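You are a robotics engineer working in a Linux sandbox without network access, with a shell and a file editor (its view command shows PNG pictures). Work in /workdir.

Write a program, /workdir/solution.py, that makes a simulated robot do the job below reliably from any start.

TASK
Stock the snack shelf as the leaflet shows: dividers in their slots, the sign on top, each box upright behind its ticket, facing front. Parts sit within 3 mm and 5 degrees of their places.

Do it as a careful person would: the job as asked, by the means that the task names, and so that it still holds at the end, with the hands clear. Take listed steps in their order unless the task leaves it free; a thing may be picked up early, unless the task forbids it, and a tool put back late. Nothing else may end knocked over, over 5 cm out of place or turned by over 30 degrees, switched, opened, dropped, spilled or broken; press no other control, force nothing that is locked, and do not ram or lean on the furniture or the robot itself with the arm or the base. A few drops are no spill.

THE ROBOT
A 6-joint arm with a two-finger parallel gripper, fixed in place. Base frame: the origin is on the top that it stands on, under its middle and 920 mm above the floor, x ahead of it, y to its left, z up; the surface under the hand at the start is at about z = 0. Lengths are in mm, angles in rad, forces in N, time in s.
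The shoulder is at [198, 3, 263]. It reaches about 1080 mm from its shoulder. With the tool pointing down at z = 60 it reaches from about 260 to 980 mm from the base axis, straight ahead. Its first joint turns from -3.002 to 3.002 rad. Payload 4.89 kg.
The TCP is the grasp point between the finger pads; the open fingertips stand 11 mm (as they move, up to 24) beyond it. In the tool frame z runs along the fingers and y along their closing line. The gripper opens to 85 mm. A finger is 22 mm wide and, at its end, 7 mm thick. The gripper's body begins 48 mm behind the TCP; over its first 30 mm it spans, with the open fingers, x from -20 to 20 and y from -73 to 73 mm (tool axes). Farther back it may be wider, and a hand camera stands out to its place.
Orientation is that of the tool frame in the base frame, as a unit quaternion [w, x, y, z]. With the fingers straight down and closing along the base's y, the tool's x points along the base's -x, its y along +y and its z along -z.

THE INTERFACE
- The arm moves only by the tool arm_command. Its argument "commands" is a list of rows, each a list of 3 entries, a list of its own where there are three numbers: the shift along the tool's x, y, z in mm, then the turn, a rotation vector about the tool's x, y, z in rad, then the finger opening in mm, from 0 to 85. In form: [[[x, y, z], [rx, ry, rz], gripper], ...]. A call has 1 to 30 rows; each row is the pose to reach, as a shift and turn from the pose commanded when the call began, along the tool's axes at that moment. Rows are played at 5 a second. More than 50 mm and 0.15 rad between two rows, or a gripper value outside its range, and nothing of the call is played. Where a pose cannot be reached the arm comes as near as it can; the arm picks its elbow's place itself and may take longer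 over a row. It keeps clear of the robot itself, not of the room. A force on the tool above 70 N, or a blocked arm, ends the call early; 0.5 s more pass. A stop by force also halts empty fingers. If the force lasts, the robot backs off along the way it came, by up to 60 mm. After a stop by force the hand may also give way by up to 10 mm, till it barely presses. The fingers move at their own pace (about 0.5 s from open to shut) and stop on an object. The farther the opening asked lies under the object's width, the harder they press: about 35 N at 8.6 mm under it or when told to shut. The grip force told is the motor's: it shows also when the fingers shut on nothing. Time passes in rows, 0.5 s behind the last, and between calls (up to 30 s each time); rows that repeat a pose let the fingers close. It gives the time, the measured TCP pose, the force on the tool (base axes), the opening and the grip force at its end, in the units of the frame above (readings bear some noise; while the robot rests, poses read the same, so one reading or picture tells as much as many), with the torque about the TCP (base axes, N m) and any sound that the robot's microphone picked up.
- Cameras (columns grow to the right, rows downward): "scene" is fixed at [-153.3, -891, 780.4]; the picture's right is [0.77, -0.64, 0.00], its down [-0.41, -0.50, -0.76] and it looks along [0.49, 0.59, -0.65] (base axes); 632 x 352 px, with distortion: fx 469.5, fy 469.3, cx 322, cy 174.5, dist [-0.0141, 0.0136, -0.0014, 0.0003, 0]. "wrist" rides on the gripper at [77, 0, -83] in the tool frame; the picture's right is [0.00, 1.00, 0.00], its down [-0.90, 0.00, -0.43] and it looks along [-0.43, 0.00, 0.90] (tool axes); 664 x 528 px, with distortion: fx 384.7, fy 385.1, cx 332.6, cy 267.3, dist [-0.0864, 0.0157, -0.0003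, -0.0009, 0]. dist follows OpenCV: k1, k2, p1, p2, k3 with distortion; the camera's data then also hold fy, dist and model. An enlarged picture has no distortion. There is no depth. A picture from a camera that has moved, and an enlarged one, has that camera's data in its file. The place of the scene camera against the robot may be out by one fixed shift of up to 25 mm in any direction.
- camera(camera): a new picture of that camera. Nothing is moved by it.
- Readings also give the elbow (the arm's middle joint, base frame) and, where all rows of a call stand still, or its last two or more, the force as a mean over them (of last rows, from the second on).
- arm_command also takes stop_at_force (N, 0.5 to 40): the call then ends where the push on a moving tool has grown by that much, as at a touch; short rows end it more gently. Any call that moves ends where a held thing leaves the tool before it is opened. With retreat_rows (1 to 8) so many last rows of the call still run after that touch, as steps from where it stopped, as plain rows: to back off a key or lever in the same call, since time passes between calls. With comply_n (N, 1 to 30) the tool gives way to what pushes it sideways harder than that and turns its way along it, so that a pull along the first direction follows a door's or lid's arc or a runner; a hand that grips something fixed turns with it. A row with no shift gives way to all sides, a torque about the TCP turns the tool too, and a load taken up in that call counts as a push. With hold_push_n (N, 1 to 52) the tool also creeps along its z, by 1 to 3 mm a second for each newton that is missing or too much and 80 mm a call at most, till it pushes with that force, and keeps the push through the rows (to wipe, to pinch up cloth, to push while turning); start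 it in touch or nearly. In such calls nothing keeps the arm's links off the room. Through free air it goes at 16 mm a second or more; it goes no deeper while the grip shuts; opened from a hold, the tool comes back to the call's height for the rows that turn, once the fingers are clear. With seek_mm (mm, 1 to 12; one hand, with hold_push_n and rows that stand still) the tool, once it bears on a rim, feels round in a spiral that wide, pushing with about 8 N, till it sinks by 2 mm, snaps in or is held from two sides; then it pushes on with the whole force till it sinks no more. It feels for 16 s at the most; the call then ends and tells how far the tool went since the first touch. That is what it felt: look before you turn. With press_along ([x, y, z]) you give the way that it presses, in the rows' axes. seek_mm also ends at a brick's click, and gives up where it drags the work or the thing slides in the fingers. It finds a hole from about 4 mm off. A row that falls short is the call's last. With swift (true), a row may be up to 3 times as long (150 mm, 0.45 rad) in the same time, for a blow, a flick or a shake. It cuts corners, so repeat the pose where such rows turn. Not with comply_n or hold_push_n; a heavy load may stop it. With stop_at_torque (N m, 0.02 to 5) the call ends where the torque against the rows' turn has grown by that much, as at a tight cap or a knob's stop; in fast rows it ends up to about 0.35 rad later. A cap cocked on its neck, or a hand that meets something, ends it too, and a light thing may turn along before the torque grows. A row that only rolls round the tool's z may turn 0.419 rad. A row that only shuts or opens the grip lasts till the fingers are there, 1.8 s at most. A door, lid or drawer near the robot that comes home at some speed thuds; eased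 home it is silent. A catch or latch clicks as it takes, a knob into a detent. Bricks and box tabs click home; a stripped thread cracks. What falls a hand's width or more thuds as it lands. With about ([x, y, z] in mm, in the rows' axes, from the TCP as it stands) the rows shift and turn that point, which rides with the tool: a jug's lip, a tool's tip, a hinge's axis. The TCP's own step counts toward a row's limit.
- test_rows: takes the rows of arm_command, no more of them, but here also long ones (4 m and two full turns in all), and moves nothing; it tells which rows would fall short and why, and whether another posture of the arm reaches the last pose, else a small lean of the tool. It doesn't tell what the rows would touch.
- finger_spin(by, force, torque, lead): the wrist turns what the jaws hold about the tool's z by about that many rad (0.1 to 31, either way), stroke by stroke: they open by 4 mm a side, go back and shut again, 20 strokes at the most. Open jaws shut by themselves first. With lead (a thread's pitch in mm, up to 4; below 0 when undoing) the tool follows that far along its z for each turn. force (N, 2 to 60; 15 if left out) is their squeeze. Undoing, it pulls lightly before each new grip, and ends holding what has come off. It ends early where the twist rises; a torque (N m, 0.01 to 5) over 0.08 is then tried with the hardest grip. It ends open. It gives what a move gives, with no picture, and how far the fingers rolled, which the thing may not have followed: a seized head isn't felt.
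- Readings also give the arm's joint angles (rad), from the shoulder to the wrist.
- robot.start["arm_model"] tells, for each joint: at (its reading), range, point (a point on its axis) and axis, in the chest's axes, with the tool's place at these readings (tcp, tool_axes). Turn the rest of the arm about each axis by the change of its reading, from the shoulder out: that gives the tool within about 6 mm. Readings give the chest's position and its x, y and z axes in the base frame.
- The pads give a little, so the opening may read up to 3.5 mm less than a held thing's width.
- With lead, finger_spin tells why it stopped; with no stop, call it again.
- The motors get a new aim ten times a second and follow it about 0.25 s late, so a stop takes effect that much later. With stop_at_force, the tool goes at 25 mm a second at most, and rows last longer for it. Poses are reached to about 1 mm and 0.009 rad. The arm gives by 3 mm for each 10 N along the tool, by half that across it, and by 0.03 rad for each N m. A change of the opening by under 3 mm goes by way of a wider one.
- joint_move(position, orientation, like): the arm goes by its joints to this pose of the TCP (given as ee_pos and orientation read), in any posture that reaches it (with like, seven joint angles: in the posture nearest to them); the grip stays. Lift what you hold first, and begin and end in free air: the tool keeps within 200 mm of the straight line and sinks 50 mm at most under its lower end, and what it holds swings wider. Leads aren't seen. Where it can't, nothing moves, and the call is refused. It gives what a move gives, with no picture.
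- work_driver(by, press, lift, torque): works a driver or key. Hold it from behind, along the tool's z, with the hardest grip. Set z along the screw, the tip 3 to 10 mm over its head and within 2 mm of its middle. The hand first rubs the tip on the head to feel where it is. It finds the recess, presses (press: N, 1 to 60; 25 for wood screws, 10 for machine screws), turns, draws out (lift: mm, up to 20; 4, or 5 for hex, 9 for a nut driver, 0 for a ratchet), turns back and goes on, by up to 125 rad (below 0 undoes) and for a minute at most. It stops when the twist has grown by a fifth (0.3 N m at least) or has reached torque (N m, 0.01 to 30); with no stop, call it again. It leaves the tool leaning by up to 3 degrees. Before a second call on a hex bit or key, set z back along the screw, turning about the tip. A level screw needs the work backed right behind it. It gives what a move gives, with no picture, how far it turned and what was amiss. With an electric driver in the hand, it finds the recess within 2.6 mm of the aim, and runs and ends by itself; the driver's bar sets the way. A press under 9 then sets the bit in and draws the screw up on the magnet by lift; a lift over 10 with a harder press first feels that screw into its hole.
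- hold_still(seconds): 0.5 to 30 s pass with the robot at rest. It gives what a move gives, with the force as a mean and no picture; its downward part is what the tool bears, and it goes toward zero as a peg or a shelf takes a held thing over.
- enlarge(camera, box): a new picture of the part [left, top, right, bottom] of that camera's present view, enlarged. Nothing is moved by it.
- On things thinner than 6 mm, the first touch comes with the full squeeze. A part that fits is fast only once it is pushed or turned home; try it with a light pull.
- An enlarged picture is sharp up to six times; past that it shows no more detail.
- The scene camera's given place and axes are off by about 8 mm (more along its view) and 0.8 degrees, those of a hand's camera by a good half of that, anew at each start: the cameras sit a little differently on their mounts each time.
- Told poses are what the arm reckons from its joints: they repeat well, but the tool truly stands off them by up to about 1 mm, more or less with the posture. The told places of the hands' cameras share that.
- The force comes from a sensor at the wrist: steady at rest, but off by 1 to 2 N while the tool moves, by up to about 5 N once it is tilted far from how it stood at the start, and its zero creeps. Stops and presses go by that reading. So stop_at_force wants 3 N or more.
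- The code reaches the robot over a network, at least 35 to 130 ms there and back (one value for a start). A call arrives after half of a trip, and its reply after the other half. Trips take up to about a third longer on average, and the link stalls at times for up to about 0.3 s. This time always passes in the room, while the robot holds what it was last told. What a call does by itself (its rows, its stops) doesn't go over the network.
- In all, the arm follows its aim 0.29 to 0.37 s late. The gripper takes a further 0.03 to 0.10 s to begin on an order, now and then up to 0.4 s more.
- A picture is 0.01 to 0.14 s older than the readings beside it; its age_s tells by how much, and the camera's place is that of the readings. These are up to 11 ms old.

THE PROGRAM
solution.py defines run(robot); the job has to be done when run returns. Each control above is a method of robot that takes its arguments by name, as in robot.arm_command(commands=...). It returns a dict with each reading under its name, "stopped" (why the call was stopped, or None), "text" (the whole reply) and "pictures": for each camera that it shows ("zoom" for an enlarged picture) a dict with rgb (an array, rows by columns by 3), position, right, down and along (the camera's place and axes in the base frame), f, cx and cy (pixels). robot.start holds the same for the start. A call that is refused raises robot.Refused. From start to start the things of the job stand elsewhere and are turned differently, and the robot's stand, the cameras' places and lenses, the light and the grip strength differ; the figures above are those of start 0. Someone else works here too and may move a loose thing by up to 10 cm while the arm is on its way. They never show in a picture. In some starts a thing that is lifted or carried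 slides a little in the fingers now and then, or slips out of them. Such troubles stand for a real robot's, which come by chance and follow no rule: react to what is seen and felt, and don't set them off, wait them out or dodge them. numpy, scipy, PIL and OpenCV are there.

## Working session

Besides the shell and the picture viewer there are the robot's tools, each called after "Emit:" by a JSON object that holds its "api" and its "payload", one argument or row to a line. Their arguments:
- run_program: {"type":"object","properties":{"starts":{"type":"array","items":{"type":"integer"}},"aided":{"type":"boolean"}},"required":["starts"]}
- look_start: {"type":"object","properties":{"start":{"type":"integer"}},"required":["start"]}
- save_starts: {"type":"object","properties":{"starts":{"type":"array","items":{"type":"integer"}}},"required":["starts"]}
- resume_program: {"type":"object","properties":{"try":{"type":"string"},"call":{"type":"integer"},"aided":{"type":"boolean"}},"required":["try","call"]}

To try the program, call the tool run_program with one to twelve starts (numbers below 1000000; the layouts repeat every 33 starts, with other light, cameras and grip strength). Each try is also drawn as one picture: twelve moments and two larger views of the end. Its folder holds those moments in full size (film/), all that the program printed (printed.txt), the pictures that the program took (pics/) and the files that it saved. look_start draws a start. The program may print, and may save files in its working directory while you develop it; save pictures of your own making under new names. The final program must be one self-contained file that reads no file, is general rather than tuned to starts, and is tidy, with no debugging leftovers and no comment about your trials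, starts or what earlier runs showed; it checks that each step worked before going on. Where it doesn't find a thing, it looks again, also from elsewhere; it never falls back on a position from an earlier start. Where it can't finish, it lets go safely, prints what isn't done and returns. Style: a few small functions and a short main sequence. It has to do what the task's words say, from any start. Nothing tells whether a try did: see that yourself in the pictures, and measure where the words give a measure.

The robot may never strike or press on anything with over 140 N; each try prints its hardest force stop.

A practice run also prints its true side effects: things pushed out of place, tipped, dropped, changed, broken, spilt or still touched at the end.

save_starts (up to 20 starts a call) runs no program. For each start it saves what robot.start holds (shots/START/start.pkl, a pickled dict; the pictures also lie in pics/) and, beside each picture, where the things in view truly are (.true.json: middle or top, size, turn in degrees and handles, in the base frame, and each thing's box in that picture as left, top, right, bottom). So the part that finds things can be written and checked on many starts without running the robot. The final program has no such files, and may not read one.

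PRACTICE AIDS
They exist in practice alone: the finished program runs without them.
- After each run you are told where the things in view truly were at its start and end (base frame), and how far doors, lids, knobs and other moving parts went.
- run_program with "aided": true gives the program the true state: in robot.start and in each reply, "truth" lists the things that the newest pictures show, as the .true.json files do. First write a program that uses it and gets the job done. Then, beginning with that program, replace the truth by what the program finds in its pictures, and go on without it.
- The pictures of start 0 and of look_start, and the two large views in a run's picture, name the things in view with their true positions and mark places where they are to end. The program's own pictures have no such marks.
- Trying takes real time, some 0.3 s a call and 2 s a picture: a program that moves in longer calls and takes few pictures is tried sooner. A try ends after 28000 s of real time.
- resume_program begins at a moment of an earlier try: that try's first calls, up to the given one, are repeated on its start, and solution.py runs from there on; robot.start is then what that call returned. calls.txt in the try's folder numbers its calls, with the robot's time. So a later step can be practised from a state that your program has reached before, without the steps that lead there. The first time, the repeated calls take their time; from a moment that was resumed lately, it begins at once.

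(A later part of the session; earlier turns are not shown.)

View /workdir/tmp/a.png

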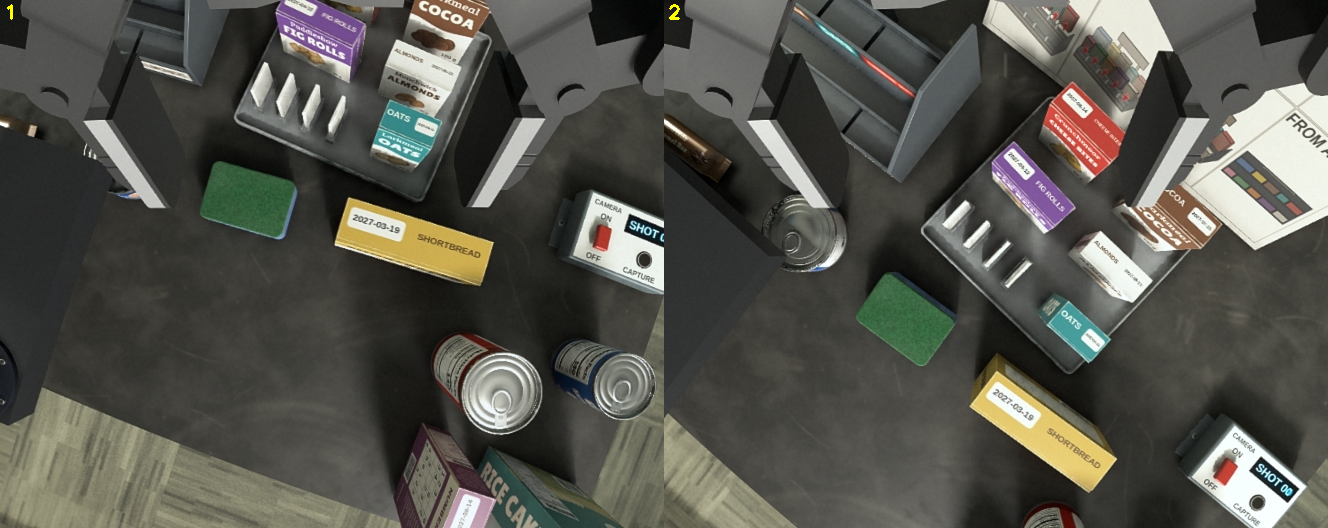

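```bash
cd /workdir && ./build.sh && wc -l src/*.py && cat src/c_arm.py
```

```text
1355 solution.py
  259 src/a_geometry.py
  284 src/b_vision.py
  183 src/c_arm.py
  496 src/d_job.py
  133 src/z_debug.py
 1355 total


# ---------------------------------------------------------------- the arm

DOWN = pose(pitch=180)      # fingers straight down, the camera toward -x
CRUISE = 118                # whatever crosses the table stays above this height
SAG = 22                    # room for a load to slide down in the fingers
CEILING = 372               # the TCP stays below this one


class Trouble(Exception):
    """A step did not work."""


def joints(tool, flipped):
    """The six joint angles (rad) for a tool pose, elbow up, with the wrist flipped or not."""
    wrist = tool[:3, 3] - 242.1 * tool[:3, 2] - (60, 0, 263)
    pan = np.arctan2(wrist[1], wrist[0]) - np.arcsin(134 / max(norm(wrist[:2]), 134))
    ahead, side = np.array([[np.cos(pan), np.sin(pan), 0], [-np.sin(pan), np.cos(pan), 0]])
    sign = -1 if flipped else 1
    link = sign * np.cross(tool[:3, 2], side)
    link /= norm(link)
    out, up = (wrist - 100 * link) @ ahead, wrist[2] - 100 * link[2]
    elbow = np.arccos(np.clip((out ** 2 + up ** 2 - 425 ** 2 - 392 ** 2) / (2 * 425 * 392), -1, 1))
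    lift = np.arctan2(out, up) - np.arctan2(392 * np.sin(elbow), 425 + 392 * np.cos(elbow))
    bend = lift + elbow + np.arctan2(sign * link[2], sign * link @ ahead) - np.pi * flipped
    return np.array([pan, lift, elbow, bend, sign * np.arccos(tool[:3, 2] @ side),
                     np.arctan2(link @ tool[:3, 1], -link @ tool[:3, 0])])


def reachable(tool, flipped, spare=0.0):
    """Whether the joints allow a pose, with so many rad to spare."""
    _, _, elbow, bend, _, roll = joints(tool, flipped)
    off_axis = norm(tool[:2, 3] - 242.1 * tool[:2, 2] - (60, 0))
    return (0.2 < elbow < 2.79 - spare and bend > spare - 1.14 and abs(roll) < 3.03 - 3 * spare
            and off_axis > 145)


def arm_room(tool, flipped):
    """How far the hand keeps from the middle of the upper arm."""
    pan, lift = np.degrees(joints(tool, flipped)[:2])
    upper_arm = pose(60, 0, 263, yaw=pan, pitch=lift) @ pose(y=137)
    points = apply(inv(upper_arm) @ tool, hand_shape(85).points)
    return norm(np.minimum(points, (np.inf, np.inf, 0)), axis=1).min()


def raised(tool, by=0, to=-np.inf):
    return pose(z=max(by, to - tool[2, 3])) @ tool


def highest(tool, z, flipped):
    """The tool raised as near to the height z as the joints allow."""
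    lifted = (raised(tool, to=height) for height in np.arange(z, tool[2, 3], -10))
    return next((up for up in lifted if reachable(up, flipped, 0.01)), tool)


def line(a, b, flipped, step=42):
    """Poses from a to b, on an arc round the base, turning the way that the wrist allows."""
    change = np.degrees(joints(b, flipped) - joints(a, flipped))
    swing, turn = bearing(b) - bearing(a), heading(b) - heading(a)
    turn += 360 * round((change[0] - change[5] - turn) / 360)
    tilt = offset(a, pose(yaw=-turn) @ b)[3:]
    shift = (pose(yaw=-swing) @ b - a)[:3, 3]
    length = np.hypot(norm(shift), np.radians(swing) * max(norm(a[:2, 3]), norm(b[:2, 3])))
    count = 1 + int(max(length, 6 * (abs(turn) + norm(tilt))) / step)
    path = []
    for t in np.arange(1, count + 1) / count:
        path.append(pose(yaw=t * turn) @ a @ twist([0, 0, 0, *t * tilt]))
        path[-1][:3, 3] = apply(pose(yaw=t * swing), a[:3, 3] + t * shift)
    return path


def through(stations, flipped, step=42):
    return [tool for a, b in zip(stations, stations[1:]) if not np.allclose(a, b)
            for tool in line(a, b, flipped, step)]


def gap(shape, where, things):
    """How near a shape at that pose comes to the things."""
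    points, faces, least = apply(where, shape.points), shape.faces(where), 99
    for thing in things:
        if norm(thing.at[:2, 3] - where[:2, 3]) < thing.size[0] / 2 + 150:
            least = min(least, distance(points, thing.shape.faces(thing.at)).min(),
                        distance(apply(thing.at, thing.shape.points), faces).min())
    return least


class Arm:
    def __init__(self, robot):
        self.robot, self.mount, self.opening = robot, np.eye(4), 85
        self.read(robot.start)

    def call(self, control, **arguments):
        try:
            return getattr(self.robot, control)(**arguments)
        except self.robot.Refused as refusal:
            raise Trouble(f"{control} was refused: {refusal}") from refusal

    def read(self, reply):
        self.tool = frame(Rotation.from_quat(np.roll(reply["orientation"], -1)), reply["ee_pos"])
        self.width, self.flipped = reply["width"], reply["joint angles"][5] < 0
        self.force = reply["grasp_force"]
        self.holding = self.width > 1 and self.force > 1.2
        return reply.get("stopped")

    def rows(self, path):
        rows, turn = [], np.zeros(3)
        for step in (offset(self.tool, tool) for tool in path):
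            long_way = step[3:] * (1 - 360 / (norm(step[3:]) + 1e-9))
            turn = min(step[3:], long_way, key=lambda one: norm(one - turn))
            rows.append([step[:3].tolist(), np.radians(turn).tolist(), float(self.opening)])
        return rows

    def allows(self, *paths):
        """Ask the robot whether it can follow paths, one after the other, without meeting itself."""
        sparse = [tool for path in paths
                  for tool in path[::-1][::1 + len(path) // (30 // len(paths))][::-1]]
        rows = [row for row in self.rows(sparse) if norm(row[1]) < 5.9]     # a full turn has no axis
        return "every row" in self.call("test_rows", commands=rows)["text"]

    def follow(self, path, **stops):
        """Play a path; gives the reason if it was stopped."""
        for first in range(0, len(path), 24):
            piece = path[first:first + 24]
            rows = self.rows(piece + piece[-1:])
            stopped = self.read(self.call("arm_command", commands=rows, **stops))
            if stopped or norm(offset(piece[-1], self.tool)) > 6:
                return stopped or "the arm fell short"
        return None

    def play(self, path, **stops):
        stopped = self.follow(path, **stops)
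        if stopped:
            raise Trouble(stopped)

    def move(self, goal, step=42, **stops):
        self.play(line(self.tool, goal, self.flipped, step), **stops)

    def descend(self, goal, above, step, force):
        """Go over a goal, then down to so far above it; tells whether a touch came first."""
        stations = [self.tool, raised(goal, to=self.tool[2, 3]), raised(goal, above)]
        return bool(self.follow(through(stations, self.flipped, step), stop_at_force=force))

    def grip(self, opening):
        self.opening = np.clip(opening, 0, 85)
        return self.follow([self.tool] * 2)

    def squeeze(self, opening):
        """Close on a part; if it gives way under the fingers, take hold anew, a little tighter."""
        if self.grip(opening):
            self.grip(opening + 14)
            self.grip(opening - 1.4)

    def held_fast(self, way):
        """Whether the load resists a small move sideways, as it does in a socket."""
        start = raised(self.tool, 1.5)
        self.move(start)
        stopped = self.follow(line(start, pose(*5 * way) @ start, self.flipped, 0.7), stop_at_force=4)
        self.move(start)
        return bool(stopped) and self.holding

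    def feel_in(self):
        """Press down and feel round for the opening that the held part has missed."""
        self.read(self.call("arm_command", commands=self.rows([self.tool] * 10), hold_push_n=8,
                            seek_mm=4, press_along=(-self.tool[2, :3]).tolist()))

    def flip_wrist(self):
        angles = np.insert(joints(self.tool, not self.flipped), 2, 0)
        quaternion = np.roll(Rotation.from_matrix(self.tool[:3, :3]).as_quat(), 1)
        self.read(self.call("joint_move", position=self.tool[:3, 3].tolist(),
                            orientation=quaternion.tolist(), like=angles.tolist()))

    def look(self, at=None):
        """A view from where the hand is; enlarged round a point, if one is given."""
        picture = self.call("camera", camera="wrist")["pictures"]["wrist"]
        view = View(picture, self.tool, self.width, self.mount)
        if at is not None:
            size = np.array(picture["rgb"].shape[1::-1])
            corner = np.clip(view.project(at[None])[0] - MARGIN - size / 6, 0, size * 2 / 3)
            box = np.r_[corner, corner + size / 3].astype(int).tolist()
            picture = self.call("enlarge", camera="wrist", box=box)["pictures"]["zoom"]
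            view = View(picture, self.tool, self.width, self.mount)
        return view
```

```bash
cd /workdir && cat src/d_job.py
```

```text
# ---------------------------------------------------------------- planning

@dataclass
class Plan:
    """How a part is taken and where it is set down."""
    cost: float
    flipped: bool
    span: int               # the part's size between the pads
    grasp: np.ndarray       # the tool's pose in the part's frame
    twin: np.ndarray        # the half turn, if any, by which the part is taken the other way round
    seat: np.ndarray        # the part's pose as it is set down
    final: bool = True      # whether that is its place on the shelf

    def pick(self, part):
        return part.at @ self.twin @ self.grasp


def overhead(x, y, z=340):
    """The tool pose with the camera looking straight down, the fingers leading to the left."""
    return pose(x, y, z, yaw=np.degrees(np.arctan2(y, x)) + 90, pitch=25) @ DOWN


@lru_cache
def grasps(part):
    """Ways to hold a part from above, as (cost, span, tool pose in the part's frame)."""
    width, thickness, _ = part.size
    grips = [(0, thickness, yaw) for yaw in (0, 180) if thickness < 80]
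    grips += [(4, width, yaw) for yaw in (90, 270) if width < (80 if part.fallen else 40)]
    tilts = range(-60, 61, 10) if part.fallen else range(-40, 41, 10)
    shifts, found = (0,) if part.socket and not part.fallen else (0, -12, 12), []
    for (cost, span, yaw), tilt, shift, less in product(grips, tilts, shifts, range(0, 25, 4)):
        sin, cos = np.sin(np.radians(abs(tilt))), np.cos(np.radians(tilt))
        depth = part.depth - less - 11 * sin
        touch = min(38, depth / cos) / 2        # from the fingertips to the middle of the contact
        tool = (pose(yaw=yaw) @ pose(shift, 0, touch * cos - depth, pitch=tilt) @ DOWN
                @ pose(z=touch - fingertip(span)))
        if (depth > 11 or not less) and distance(part.shape.points, hand_shape(span + 16).faces(tool)).min() > 6:
            shallow = less / 3 + max(0, 28 - depth) ** 2 / 14
            found.append((cost + abs(tilt / 10) ** 1.5 + abs(shift) / 4 + shallow, span, tool))
    return found


def leaning(part, lean):
    """A part tipped to its front about its foot."""
    height = part.size[2]
    rise = part.size[1] / 2 * np.sin(np.radians(abs(lean)))
    return pose(z=rise - height, roll=lean) @ pose(z=height)


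def plans(part, seats, things):
    """Ways to bring a part to one of the (cost, seat) pairs that the joints and the things
    around allow, roughly the best first."""
    room = lru_cache(None)(lambda span, tool: gap(hand_shape(span), np.frombuffer(tool).reshape(4, 4), things))
    twins, waiting = [np.eye(4)] + [HALF_TURN] * part.reversible, []
    options = [Plan(cost + extra + 2 * flipped, flipped, span, grasp, twin, seat)
               for (cost, span, grasp), (extra, seat), twin, flipped
               in product(grasps(part), seats, twins, (False, True)) if seat[2] @ grasp[:, 2] < -0.6]
    for number, plan in enumerate(sorted(options, key=lambda one: one.cost)):
        while waiting and waiting[0][0] <= plan.cost:
            yield heappop(waiting)[2]
        ends = plan.pick(part), plan.seat @ plan.grasp
        if all(reachable(tool, plan.flipped, 0.03) for tool in (*ends, raised(ends[0], 60))):
            to_arm = min(arm_room(tool, plan.flipped) for tool in ends)
            to_things = np.array([room(plan.span, tool.tobytes()) for tool in ends])
            lowest = min(apply(tool, np.vstack(hand_shape(plan.span).corners[6:]))[:, 2].min() for tool in ends)
            if to_arm > 55 and to_things.min() > 4 and lowest > 16:
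                roll = joints(ends[1], plan.flipped)[5] - joints(ends[0], plan.flipped)[5]
                plan.cost += (max(0, 85 - to_arm) / 6 + (np.maximum(12 - to_things, 0) ** 2).sum() / 9
                              + abs(roll) / 4)
                heappush(waiting, (plan.cost, number, plan))
    yield from (plan for _, _, plan in sorted(waiting))


def hover(part, seat, held, flipped, things):
    """The tool pose above a seat that keeps the part clear of all, even if it has slid down."""
    lift = next(lift for lift in range(10, 400, 5) if gap(part.shape, raised(seat, lift), things) > 10)
    tool = seat @ inv(held)
    return highest(tool, tool[2, 3] + lift + SAG, flipped)


def routes(start, goal, flipped, moving, things):
    """Clear ways from start to goal, the lowest first: up, across and down. `moving` holds the
    hand and its load as (shape, pose in the tool frame)."""
    hang = max(tool[2, 3] - apply(tool @ on, shape.points)[:, 2].min()
               for tool in (start, goal) for shape, on in moving)
    detours = [None, (pose(yaw=(bearing(start) + bearing(goal)) / 2) @ pose(480))[:2, 3]]
    detours += [thing.at[:2, 3] + facing(thing.at)[:2, :2] @ (-65, side)
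                for thing in things if thing.name == "shelf" for side in (-270, 270)]
    for sag in (SAG, 0)[len(moving) == 1:]:
        for z, detour in product(np.arange(CRUISE + hang + sag, CEILING, 20), detours):
            across = [start, goal]
            if detour is not None:
                across.insert(1, pose(*detour - goal[:2, 3]) @ goal)
            across = [highest(tool, z, flipped) for tool in across]
            path = through([start, *across, goal], flipped) or [goal]
            if (min(tool[2, 3] for tool in across) > CRUISE + hang - 15
                    and all(reachable(tool, flipped) for tool in path)
                    and all(gap(shape, raised(tool @ on, -drop), things) > 9
                            for tool in through(across, flipped, 15)
                            for (shape, on), drop in zip(moving, (0, sag)))):
                yield path


# ---------------------------------------------------------------- the job

class Job:
    def __init__(self, robot):
        self.arm, self.shelf, self.steps = Arm(robot), make_shelf(), make_steps()
        self.parts = sum(self.steps, [])
        self.spots = []                     # bare places on the table
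        self.load, self.held = None, None   # the part in the fingers and its pose in the tool frame
        self.taken = None                   # that pose, and a view, from when a box was taken
        self.span = 0                       # the load's size between the pads

    def things(self, *without):
        """What is known to stand on the table."""
        return [thing for thing in [self.shelf] + self.parts
                if thing.at is not None and thing is not self.load and thing not in without]

    def screens(self, *without):
        """The solids that may hide something from the camera."""
        faces = [thing.shape.faces(thing.at) for thing in self.things(*without)]
        if self.load and self.load not in without:
            faces.append(self.load.shape.faces(self.arm.tool @ self.held))
        return faces

    def lose(self, part, near):
        """Forget where a part, or the one that it stands in for, is."""
        part = next(one for one in self.parts if one.name == part.name)
        part.at, part.done, part.near = None, False, near[:2, 3]

    def vacant(self, part, where):
        """Whether a part may be at a pose without being, or being in, something else."""
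        middle = apply(where, np.array([[0, 0, -part.size[2] / 2]]))
        return gap(part.outline, where, self.things()) > -4 and all(
            distance(middle, faces) > 1 for faces in self.screens(self.shelf))

    # ------------------------------------------------------------ getting about

    def travel(self, *goals):
        """Go to the first of the goals that can be reached."""
        arm = self.arm
        moving = [(hand_shape(round(max(arm.width, arm.opening))), np.eye(4))]
        if self.load:
            moving.append((self.load.shape, self.held))
        for goal in goals:
            while gap(moving[0][0], goal, self.things()) < 10:
                goal = raised(goal, 10)
            ways = routes(arm.tool, goal, arm.flipped, moving, self.things())
            for path in filter(arm.allows, islice(ways, 8)):
                return arm.play(path)
        raise Trouble("there is no way there")

    def set_wrist(self, flipped):
        """Flip the wrist high above the table, where both postures reach."""
        if flipped != self.arm.flipped:
            self.travel(*(pose(yaw=around) @ pose(450, 0, 340, pitch=-20) @ pose(yaw=yaw) @ DOWN
                          for around in (35, 0, 60) for yaw in (-90, 90)))
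            self.arm.flip_wrist()

    # ------------------------------------------------------------ finding things

    def look_from(self, tools, at=None):
        """Views from those of the tool poses that can be reached."""
        self.set_wrist(False)
        self.arm.opening, views = 85, []
        for tool in tools:
            with suppress(Trouble):
                self.travel(tool)
                views.append(self.arm.look(at))
        if not views:
            raise Trouble("there is no way to look at it")
        return views

    def look_round(self, radius):
        bearings = np.radians(np.linspace(-70, 90, 9))
        return self.look_from([overhead(radius * np.cos(b), radius * np.sin(b)) for b in bearings])

    def look_about(self, centre, at=None):
        """Look down on a place from four sides."""
        middle = pose(yaw=bearing(pose(*centre))) @ pose(np.clip(norm(centre), 420, 500))
        return self.look_from([overhead(*(middle @ pose(x, y + 35))[:2, 3])
                               for x, y in ((-80, -110), (80, -110), (80, 110), (-80, 110))], at)

    def look_at(self, part, grasp, aside=False):
        """Look at a part from above a grasp, or from a little to the side of that."""
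        z = max(grasp[2, 3] + max(75, 0.6 * part.size[0]), CRUISE + 28)
        shift = aside * (part.size[2] + 90) / 3
        edge_on = [grasp]
        if abs(grasp[:3, 1] @ part.at[:3, 1]) < 0.7 and not part.fallen:
            edge_on = [pose(*grasp[:3, 3], heading(grasp) + turn) @ DOWN for turn in (90, -90)]
        tools = [highest(tool @ pose(y=y), z, self.arm.flipped) for tool in edge_on for y in {shift, -shift}]
        self.arm.opening = 85 if part.fallen else 60
        self.travel(*sorted(tools, key=lambda tool: abs(norm(tool[:2, 3]) - 420)))
        return self.arm.look()

    def find_shelf(self, views):
        """Find the shelf, then settle its pose and the camera's from four closer views."""
        shelf = self.shelf
        for guess in search(shelf, views, pose(350), 500, 5, keep=2):
            shelf.at = guess
            close = self.look_from([facing(shelf.at) @ pose(*stand) @ DOWN for stand in
                                    [(30, -40, 250, 90, 0), (70, -100, 250, 0, 20),
                                     (70, 100, 250, 0, 20), (30, 40, 250, -90, 0)]])
            calibrate(shelf, close)
            if fit(shelf.shape, shelf.at, close, np.zeros(6), [1.5])[1] > 0.5:
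                return True
            self.arm.mount[:] = np.eye(4)
        shelf.at = None
        return False

    def survey(self):
        """Find the shelf and the parts. The small ones, which hide least, come last."""
        views = next((views for views in map(self.look_round, (470, 540)) if self.find_shelf(views)), None)
        if not views:
            raise Trouble("the shelf was not found")
        self.spots = bare_spots(self.shelf, views)[:4]
        for size, alike in groupby(sorted(self.parts, key=lambda p: p.size[::-1], reverse=True),
                                   key=lambda p: p.size):
            alike = list(alike)
            guess = pose(300, 0, TRAY_FLOOR + size[2], yaw=-90)
            for _, where in sightings(alike[0], views, guess, 750, self.screens(), 4 * len(alike)):
                if alike and self.vacant(alike[0], where):
                    alike.pop(0).at = where

    def candidates(self, forms, views, centre, radius):
        """Where a part may be in one of its forms, as (rating, form, pose), the best first."""
        guesses = [(forms[0], self.shelf.at @ forms[0].place, 10)]
        for form in forms:
            floors = [2] + [tier[1] for tier in TIERS] * (form.size[2] < 10)
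            guesses += [(form, pose(*centre, floor + form.size[2]), radius) for floor in floors]
        found = [(rating, form, where) for form, guess, reach in guesses for rating, where
                 in sightings(form, views, guess, reach, self.screens(), 3, (3, 4, 4))
                 if self.vacant(form, where)]
        return sorted(found, key=lambda one: -one[0])

    def seek(self, part):
        """Find a part again: round where it was lost, else standing anywhere on the table. Gives
        the part if it stands, else a stand-in for it."""
        for local in (True, False)[part.near is None:]:
            forms = [part] + fallen_forms(part) * local
            views = self.look_about(part.near) if local else self.look_round(500)
            found = self.candidates(forms, views, *((part.near, 220) if local else ((300, 0), 750)))
            for _, _, rough in found[:2]:
                close = self.look_about(rough[:2, 3], rough[:3, 3])
                for rating, form, where in self.candidates(forms, close, rough[:2, 3], 40)[:1]:
                    if rating > 0.5:
                        form.at = where
                        return form
        raise Trouble("it was not found")

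    def track_shelf(self, view):
        """Bring the poses of the shelf and of what it bears up to date; gives how they moved."""
        shelf, others = self.shelf, self.screens(self.shelf)
        where, support = fit(shelf.shape, shelf.at, [view], (2, 2, 0.3, 0, 0, 0.2), (3, 1.5), others)
        if support < 0.5:
            where, support = max((fit(shelf.shape, start, [view], (3, 3, 0.3, 0, 0, 1), others=others)
                                  for start in search(shelf, [view], shelf.at, 120, 2, turn=30)),
                                 key=lambda one: one[1])
        if support < 0.45:
            raise Trouble("the shelf is not where it was")
        moved = pose(*where[:3, 3], heading(where)) @ inv(shelf.at)
        for thing in [shelf] + [part for part in self.parts if part.done]:
            thing.at = moved @ thing.at
        return moved

    def in_place(self, part, views):
        """Whether views from above show a part in its place. White boxes show fewer edges."""
        place, others = self.shelf.at @ part.place, self.screens(part)
        if part.socket:
            return any(norm(offset(place, where)) < 7
                       for _, where in sightings(part, views, place, 4, others, 1, (0.3, 2, 0)))
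        where, support = fit_top(part, place, views[-1:], others)
        miss = offset(place, where)
        return support > (0.6 if part.paint[0][0] else 0.4) and norm(miss[:2]) < 3.2 and abs(miss[5]) < 5

    # ------------------------------------------------------------ choosing a plan

    def shelf_seats(self, part):
        """The part's place. A box may go in leaning a little, to keep the hand clear; it then
        starts a little to the front, as it rocks back when it is let go."""
        return [(lean ** 2 / 16, self.shelf.at @ part.place @ pose(y=-lean / 8) @ leaning(part, lean))
                for lean in ((0,) if part.socket else (0, 3, 5, 7, 9))]

    def table_seats(self, rest):
        """The bare places on the table, for a part that rests there in the given way."""
        return [(rank, pose(*spot, yaw=yaw) @ rest)
                for rank, spot in enumerate(self.spots) for yaw in range(0, 360, 45)]

    def seats(self, part):
        """Where a part may go next, as (final, seats), the most useful first: to its place or
        turned up on the table, else just out into the open."""
        width, _, height = part.size
        if part.place is None:
            yield False, self.table_seats(pose(z=width / 2, pitch=-90) @ pose(z=height / 2))
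        else:
            yield True, self.shelf_seats(part)
        if part.fallen or not part.socket:
            yield False, self.table_seats(pose(z=height))

    def workable(self, part, plan):
        """Whether the arm can carry out a plan, with a little to spare toward its base."""
        arm, things, held = self.arm, self.things(part), inv(plan.grasp)
        pick, put = plan.pick(part), plan.seat @ plan.grasp
        over = hover(part, plan.seat, held, plan.flipped, things)
        moving = [(hand_shape(plan.span), np.eye(4)), (part.shape, held)]
        carry = next(routes(pick, over, plan.flipped, moving, things), None)
        if not carry:
            return False
        self.set_wrist(plan.flipped)
        fetch = next(routes(arm.tool, pick, arm.flipped, [(hand_shape(60), np.eye(4))], things), None)
        inward = pose(*-6 * put[:2, 3] / norm(put[:2, 3]))
        return fetch and arm.allows(fetch, carry, [inward @ over], [inward @ put])

    def choose(self, part):
        """The best workable plan, to the shelf or else to the table. Among like ones, those that
        need no flip of the wrist go first."""
        for final, seats in self.seats(part):
            tried = {False: [], True: []}
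            for _, band in groupby(plans(part, seats, self.things(part)), lambda one: one.cost // 4):
                for plan in sorted(band, key=lambda one: one.flipped != self.arm.flipped):
                    wrists = np.array([(tool @ pose(60, 0, -160))[:3, 3]
                                       for tool in (plan.pick(part), plan.seat @ plan.grasp)])
                    if all(norm(wrists - others, axis=1).max() > 9 for others in tried[plan.flipped]):
                        if self.workable(part, plan):
                            return replace(plan, final=final)
                        tried[plan.flipped].append(wrists)
        raise Trouble("there is no way to take it")

    # ------------------------------------------------------------ handling

    def approach(self, part):
        """Go above the part, and look until it is where the plan has it."""
        for _ in range(3):
            plan, expected = self.choose(part), part.at
            views = [self.look_at(part, plan.pick(part), aside)
                     for aside in ((True, False) if part.socket else (False,))]
            seen = sightings(part, views, expected, 12, self.screens(part), 2)
            if part.fallen:
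                seen = [one for one in seen if norm(offset(expected, one[1])) < 20]
            if not seen:
                break
            part.at = fit_top(part, seen[0][1], views, self.screens(part))[0]
            if norm(offset(expected, part.at)) < 6:
                return plan
        self.lose(part, expected)
        raise Trouble("it is not where it was seen")

    def opening(self, part, span, tool, most):
        """How wide the fingers may open round a part without touching its neighbours."""
        return min(span + np.clip(gap(hand_shape(span), tool, self.things(part)), 5, most), 85)

    def pick(self, part, plan):
        arm, grasp = self.arm, plan.pick(part)
        arm.opening = wide = self.opening(part, plan.span, grasp, 14)
        arm.move(raised(grasp, to=arm.tool[2, 3]), 15)
        if part.size[2] < 10:       # too thin to judge its height by sight: feel for the table
            arm.follow(line(arm.tool, raised(grasp, -6), arm.flipped, 3), stop_at_force=4)
            arm.move(raised(arm.tool, 1.5))
        else:
            arm.move(grasp, 5, stop_at_force=6)
        arm.squeeze(plan.span - part.pinch)
        if not arm.holding or abs(arm.width - plan.span + 3) > 7:
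            arm.grip(max(wide, arm.width + 4))
            raise Trouble("the grasp missed")
        x, _, z = offset(grasp, arm.tool)[:3]
        self.load, self.held, self.span = part, pose(-x, 0, -z) @ inv(plan.grasp), plan.span
        self.taken = None if part.skin is None else (self.held, arm.look())
        width = arm.width
        arm.move(raised(arm.tool, 25), 8)
        if arm.width < width - 1.5:
            self.drop()
            raise Trouble("the fingers slid off it")

    def check_hold(self, view):
        """Measure how the load sits in the fingers: it may have slid, or turned at a bump."""
        if not self.arm.holding:
            raise Trouble("it left the fingers")
        if self.taken:
            held, marks = fit_hold(self.load, *self.taken, view)
            if marks > 12:
                self.held = held

    def plug_in(self, seat):
        """Lower the load into a socket, feeling for it if need be; tells whether it is home."""
        arm, part, goal = self.arm, self.load, seat @ inv(self.held)
        above = lambda: arm.tool[2, 3] - goal[2, 3]
        if not arm.descend(goal, part.socket + 20, 5, 6):
            arm.descend(goal, -13, 2.5, 6)
        for _ in range(3):
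            if arm.holding and above() > 4:
                arm.feel_in()
            if not arm.holding or above() < -12:
                return False
            if above() < 4 or arm.held_fast(seat[:3, np.argmin(part.size)]):
                return True
        return False

    def set_down(self, seat):
        """Lower the load until it bears; tells whether it then rests squarely on the seat."""
        arm, goal = self.arm, seat @ inv(self.held)
        if not arm.descend(goal, 50, 5, 4):
            arm.descend(goal, -1 if self.taken else -8, 4, 4)
        self.check_hold(arm.look())
        miss = offset(seat, arm.tool @ self.held)
        return not self.taken or (miss[2] < 5 and abs(miss[4]) < 4)

    def put(self, seat, final):
        """Bring the load over a seat and lower it in. A bump tips it; then try a little aside."""
        arm, part, aside = self.arm, self.load, 0
        lower = self.plug_in if part.socket and (final or not part.fallen) else self.set_down
        for _ in range(4):
            self.travel(hover(part, seat, self.held, arm.flipped, self.things()))
            view = arm.look()
            self.check_hold(view)
            if final:
                seat = self.track_shelf(view) @ seat
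            if lower(seat @ pose(aside)):
                return self.release(self.shelf.at @ part.place if final else seat)
            if self.taken:
                aside += 1.3 * np.sign(offset(seat, arm.tool @ self.held)[4])
        raise Trouble("it does not go in")

    def release(self, rest):
        arm, part = self.arm, self.load
        part.at, self.load = rest, None
        if part.fallen:
            self.lose(part, rest)
        arm.grip(self.opening(part, self.span, arm.tool, 10))
        arm.move(raised(arm.tool, 55), 12)

    def drop(self):
        """Open the fingers on a load that has slipped, or that has nowhere to go."""
        self.lose(self.load, self.arm.tool)
        self.load = None
        self.arm.grip(self.span + 10)

    def verify(self, part, grasp):
        """Look whether the part stands in its place, from a second side if in doubt."""
        part.at, views = self.shelf.at @ part.place, []
        for aside in (False, True):
            views.append(self.look_at(part, grasp, aside))
            if self.in_place(part, views):
                part.done = True
                return
        self.lose(part, part.at)
        raise Trouble("it is not in its place")

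    def stock(self, part):
        """Bring a part to its place, by way of the bare table if it cannot go there as it lies."""
        for _ in range(4):
            form = self.seek(part) if part.at is None else part
            if form is part and norm(offset(self.shelf.at @ part.place, part.at)) < 3.2:
                part.done = True
                return
            plan = self.approach(form)
            self.pick(form, plan)
            self.put(plan.seat, plan.final)
            if plan.final:
                return self.verify(part, form.at @ plan.grasp)
        raise Trouble("it does not stand up")

    def recover(self):
        """Set down what is still held, and get the hand clear."""
        arm, part = self.arm, self.load
        if part:
            turn = heading(arm.tool @ self.held)
            seats = [pose(*spot, part.size[2], turn) for spot in self.spots]
            for seat in [part.at] * 2 if part.socket and not part.fallen else seats:
                if self.load and arm.holding:
                    with suppress(Trouble):
                        self.put(seat, final=False)
        if self.load:
            self.drop()
        arm.follow(line(arm.tool, highest(arm.tool, arm.tool[2, 3] + 60, arm.flipped), arm.flipped, 12))

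    def attempt(self, name, action, *arguments):
        """Do something, and recover if it does not work."""
        try:
            action(*arguments)
        except Trouble as trouble:
            print(f"{name}: {trouble}")
            with suppress(Trouble):
                self.recover()


def run(robot):
    job = Job(robot)
    job.attempt("survey", job.survey)
    for step in job.steps if job.spots else []:
        for part in 2 * [part for part in step for _ in range(2)]:
            if not part.done:
                job.attempt(part.name, job.stock, part)
    print("Not done:", [part.name for part in job.parts if not part.done])
```

```bash
cd /workdir && cat src/a_geometry.py
```

```text
"""Stock the snack shelf as its leaflet shows: dividers, sign, back row, front row.

Things are found by fitting their edges to wrist-camera pictures. Poses are 4 x 4 matrices in
mm, angles are in degrees unless said otherwise. A part's own frame lies in the middle of its
top: x along its width, y to its back, z up. The shelf's lies in the middle of its underside.
"""
from contextlib import suppress
from dataclasses import dataclass, field, replace
from functools import cached_property, lru_cache
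from heapq import heappop, heappush
from itertools import groupby, islice, product

import cv2
import numpy as np
from numpy.linalg import inv, norm
from scipy.optimize import least_squares
from scipy.spatial.transform import Rotation


# ---------------------------------------------------------------- geometry

def frame(rotation, position):
    result = np.eye(4)
    result[:3, :3], result[:3, 3] = rotation.as_matrix(), position
    return result


def pose(x=0, y=0, z=0, yaw=0, pitch=0, roll=0):
    return frame(Rotation.from_euler("ZYX", [yaw, pitch, roll], degrees=True), (x, y, z))


def twist(six):
    """The pose for a shift and a rotation vector."""
    return frame(Rotation.from_rotvec(six[3:], degrees=True), six[:3])


def offset(a, b):
    """Shift and rotation vector from pose a to pose b, in a's axes."""
    step = inv(a) @ b
    return np.r_[step[:3, 3], Rotation.from_matrix(step[:3, :3]).as_rotvec(degrees=True)]


def apply(transform, points):
    return points @ transform[:3, :3].T + transform[:3, 3]


def heading(transform):
    """How far a pose is turned about the vertical, judged by its y axis."""
    return np.degrees(np.arctan2(-transform[0, 1], transform[1, 1]))


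def bearing(transform):
    """The direction in which a pose lies from the robot."""
    return np.degrees(np.arctan2(transform[1, 3], transform[0, 3]))


def facing(transform):
    """The pose turned by a quarter, so that its x axis points away from the robot."""
    return transform @ pose(yaw=90 if transform[:2, 1] @ transform[:2, 3] > 0 else -90)


def block(x0, x1, y0, y1, z0, z1):
    return x0, x1, [(y0, z0), (y1, z0), (y1, z1), (y0, z1)]


def patch(x0, x1, y0, y1, z0=0, z1=0):
    """Points spread over a rectangle."""
    axes = [np.linspace(a, b, 1 + int(abs(b - a) / 2)) for a, b in ((x0, x1), (y0, y1), (z0, z1))]
    return np.array(list(product(*axes)))


class Shape:
    """Convex prisms along x, each (x0, x1, counter-clockwise outline in y and z). On a plain
    shape all faces have one colour."""

    def __init__(self, prisms, spacing=3.0, plain=False):
        points, ways, planes, corners = [], [], [], []
        for x0, x1, outline in prisms:
            ends = [np.array([(x, y, z) for y, z in outline], float) for x in (x0, x1)]
            edges = {(*a, *b) for a, b in zip(*ends)}
            edges |= {(*end[i - 1], *end[i]) for end in ends for i in range(len(end))}
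            for a, b in (np.reshape(edge, (2, 3)) for edge in sorted(edges)):
                if norm(b - a) > 1:
                    count = int(np.ceil(norm(b - a) / spacing))
                    points += list(a + np.outer((np.arange(count) + 0.5) / count, b - a))
                    ways += [(b - a) / norm(b - a)] * count
            faces = [(-1, 0, 0, x0), (1, 0, 0, -x1)]
            for a, b in zip(np.roll(ends[0], 1, 0), ends[0]):
                out = np.cross(b - a, (1, 0, 0)) / norm(b - a)
                faces.append((*out, -out @ a))
            planes.append((faces + faces)[:7])
            corners.append(np.vstack(ends))
        self.points, self.ways = np.array(points), np.array(ways)
        self.planes, self.corners, self.plain = np.array(planes), corners, plain

    def faces(self, where):
        return self.planes @ inv(where)


def distance(points, faces):
    """A lower bound of each point's distance from the solids; below zero inside them."""
    return (faces[..., :3] @ points.T + faces[..., 3:]).max(1).min(0)


def hidden(points, eye, faces):
    """Which points a solid hides from the eye."""
    a = faces[..., :3] @ points.T + faces[..., 3:] + 0.15
    b = faces[..., :3] @ eye[:, None] + faces[..., 3:] + 0.15
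    cut = a / (a - b + 1e-12)
    enters = np.where((a > 0) & (b < 0), cut, 0).max(1)
    leaves = np.where((a < 0) & (b > 0), cut, 1).min(1)
    return ((enters < leaves) & ~((a > 0) & (b > 0)).any(1)).any(0)


# ---------------------------------------------------------------- the things

TRAY_FLOOR = 4
WHITE = None
HALF_TURN = pose(yaw=180)
# Each tier of the shelf: the middle of its lane, its floor, its slots, and its boxes from left
# to right as (name, width, height, hue, saturation, the side of the lid that bears the date
# label, and how far the fingers pinch it: firmly enough, yet without crushing the contents).
TIERS = [
    (20.3, 78, (-103.9, -29.3, 51.3, 113.9),
     [("pretzels", 88, 100, 217, 0.56, 1, 4.2), ("wafers", 66, 96, 50, 0.69, 1, 1.85),
      ("cocoa", 72, 104, 22, 0.46, 1, 4.2), ("oats", 54, 92, 182, 0.49, 1, 4.2),
      ("cheese bites", 78, 100, 3, 0.6, -1, 4.2)]),
    (-54.8, 22, (-137.9, -51.3, 23.3, 119.9),
     [("gummies", 54, 60, 343, 0.33, -1, 8), ("mints", 78, 70, 120, 0.39, -1, 4.2),
      ("toffee", 66, 66, 30, 0.7, -1, 4.2), ("fig rolls", 88, 74, 275, 0.41, -1, 8),
      ("almonds", 72, 68, 0, 0, 1, 4.2)]),
]
INNER_END, SLOT_DEPTH, SOCKET_Y, SOCKET_TOP, SOCKET_DEPTH = 198.2, 14, 69.4, 112, 26


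@dataclass(eq=False)
class Thing:
    name: str
    shape: Shape
    size: tuple                                   # width, thickness, height
    outline: Shape                                # the edges that show while it stands
    top: Shape = None                             # those of them that tell its place best
    skin: np.ndarray = None                       # points in print that show between the fingers
    paint: list = field(default_factory=list)     # (colour, weight, points)
    lettering: np.ndarray = None                  # points in print that a half turn would miss
    place: np.ndarray = None                      # where it belongs, in the shelf's frame
    socket: float = 0                             # how deep it plugs in there
    reversible: bool = False                      # whether it may go in either way round
    pinch: float = 7                              # how far under its size the fingers shut
    depth: float = 0                              # how far they should reach down its sides
    fallen: bool = False                          # whether it stands in for a part on its side
    at: np.ndarray = None                         # where it was last seen
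    near: np.ndarray = None                       # where it was lost from sight
    done: bool = False


def make_shelf():
    end, wall = INNER_END, [(-76.3, 0), (76.3, 0), (76.3, 112), (-1.4, 112), (-76.3, 50)]
    prisms = [(-end - 5, -end, wall), (end, end + 5, wall)]
    for y, floor, slots, _ in TIERS:
        prisms += [block(-end, end, y - 21.8, y - 18, 0, floor + 12),
                   block(-end, end, y + 18, y + 21.8, 0, floor + 12),
                   block(-end, end, y - 18, y + 18, 0, floor)]
        prisms += [block(x - 2.3, x + 2.3, y - 18, y + 18, floor - 0.5, floor) for x in slots]
    for x in (-70, 70):
        prisms += [block(x - a, x + a, SOCKET_Y - b, SOCKET_Y + b, low, SOCKET_TOP)
                   for a, b, low in ((9.8, 5.2, 0), (6.8, 2.3, SOCKET_TOP - 0.5))]
    shape = Shape(prisms, spacing=5)
    return Thing("shelf", shape, (406, 153, 0), shape)


def make_divider(name, x, y, floor):
    around = [patch(-15, 15, 6, 8), patch(-15, 15, -8, -6),
              patch(20, 28, -2, 2), patch(-28, -20, -2, 2)]
    paint = [(WHITE, 1, patch(-15, 15, -1, 1)), (WHITE, -1, np.vstack(around))]
    whole, upper = (Shape([block(-17, 17, -2, 2, -z, 0)], 1.4, plain=True) for z in (52, 52 - SLOT_DEPTH))
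    return Thing(name, whole, (34, 4, 52), upper, upper, None, paint, socket=SLOT_DEPTH, depth=32,
                 place=pose(x, y, floor - SLOT_DEPTH + 52, yaw=90), reversible=True)


def make_sign():
    whole, upper = (Shape([block(-100, 100, -2, 2, -50, 0), block(-76, -64, -2, 2, -z, -50),
                           block(64, 76, -2, 2, -z, -50)], 2) for z in (145, 145 - SOCKET_DEPTH))
    paint = [(WHITE, 1, patch(-98, 98, -1, 1)),
             (WHITE, -0.7, np.vstack([patch(-98, 98, 5, 7), patch(-98, 98, -7, -5)]))]
    return Thing("sign", whole, (200, 4, 145), upper, upper, None, paint, socket=SOCKET_DEPTH, depth=46,
                 place=pose(0, SOCKET_Y, SOCKET_TOP - SOCKET_DEPTH + 145))


def make_box(name, width, height, hue, saturation, side, pinch, x, y, floor):
    """On a coloured lid the date label and the fold of the flap show as edges."""
    half, label = width / 2 - 0.4, sorted((0.088 * width * side, 0.459 * width * side))
    plain = patch(2 - half, half - 2, -13, -6)
    folds, labels, paint = (-14.6, 14.6), [], [(WHITE, 1, plain)]
    if saturation:
        folds, labels = (-14.6, -12.4, 14.6), [block(*label, -3.5, 9.9, -0.5, 0)]
        paint = [((hue, saturation), 0.7, plain),
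                 (WHITE, 0.3, patch(label[0] + 1, label[1] - 1, -2, 9))]
    panels = [block(-half, half, a, b, -height, 0) for a, b in zip(folds, folds[1:])]
    whole = Shape([block(-half, half, -15, 15, -height, 0)])
    skin = np.vstack([patch(2 - half, half - 2, -11, 11)]
                     + [patch(x, x, -11, 11, 3 - height, -3) for x in (-half, half)])
    return Thing(name, whole, (width, 30, height), Shape(panels + labels, 2.5),
                 Shape([block(-half, half, -14.6, 14.6, -0.5, 0)] + labels, 1.5), skin, paint,
                 patch(6 - half, half - 6, 2.2, 4.4),
                 place=pose(x, y, floor + height), pinch=pinch, depth=40)


@lru_cache
def fallen_forms(part):
    """Stand-ins for a part that lies on another side. Turning their x axis up stands the part
    up, or brings it a quarter turn nearer to that."""
    (x, y, z), (width, _, height), forms = np.eye(3), part.size, []
    sides = [(y, z if width < 80 else x), (x, z)] + [(-z, x)] * (not part.socket)
    for up, new_up in sides * (width < 100):
        axes = np.array([new_up, np.cross(up, new_up), up]).T
        a, b, c = size = tuple(int(side) for side in part.size @ abs(axes))
        inside = pose(z=-height / 2) @ frame(Rotation.from_matrix(axes), up * c / 2)
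        shape = Shape([block(-a / 2, a / 2, -b / 2, b / 2, -c, 0)], 2)
        paint = [(part.paint[0][0], 1, patch(2 - a / 2, a / 2 - 2, 2 - b / 2, b / 2 - 2))]
        form = Thing(part.name, shape, size, shape, shape, None, paint, pinch=part.pinch,
                     depth=min(c - 1, 40), socket=part.socket, reversible=part.reversible, fallen=True)
        if part.socket:
            form.place = part.place @ inside
        else:
            form.lettering = apply(inv(inside), patch(6 - width / 2, width / 2 - 6, -4, 4))
        forms.append(form)
    return forms


def make_steps():
    """The parts of each of the leaflet's steps."""
    dividers, boxes = [], []
    for row, (y, floor, slots, snacks) in zip(("back", "front"), TIERS):
        dividers.append([make_divider(f"{row} divider {i + 1}", x, y, floor)
                         for i, x in enumerate(slots)])
        sides = np.array([-INNER_END - 2, *slots, INNER_END + 2])
        boxes.append([make_box(*snack, x, y, floor)
                      for snack, x in zip(snacks, (sides[:-1] + sides[1:]) / 2)])
    return dividers + [[make_sign()]] + boxes


def fingertip(opening):
    """How far the fingertips stand beyond the TCP."""
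    return 24.4 - 13.4 * ((opening - 8) / 77) ** 2


@lru_cache
def hand_shape(opening):
    """Fingers, links and body, then the wrist and the camera, in the tool frame."""
    y, tip, knuckle = opening / 2, fingertip(opening), 62 + 0.13 * opening
    right = [(11, [(y, tip - 38), (y + 7.5, tip - 38), (y + 7.5, tip), (y, tip)]),
             (14, [(y, tip - 56), (y + 31, tip - 51), (y + 7.5, tip - 33), (y, tip - 33)]),
             (20, [(8, -90), (knuckle, -90), (knuckle, -64), (y + 31, tip - 51), (y, tip - 51)])]
    prisms = [(-x, x, side) for x, outline in right
              for side in (outline, [(-a, b) for a, b in outline[::-1]])]
    prisms += [block(-20, 20, -38, 38, -78, -48), block(-40, 40, -40, 40, -200, -78),
               block(40, 100, -45, 45, -115, -75)]
    return Shape(prisms, spacing=6)
```

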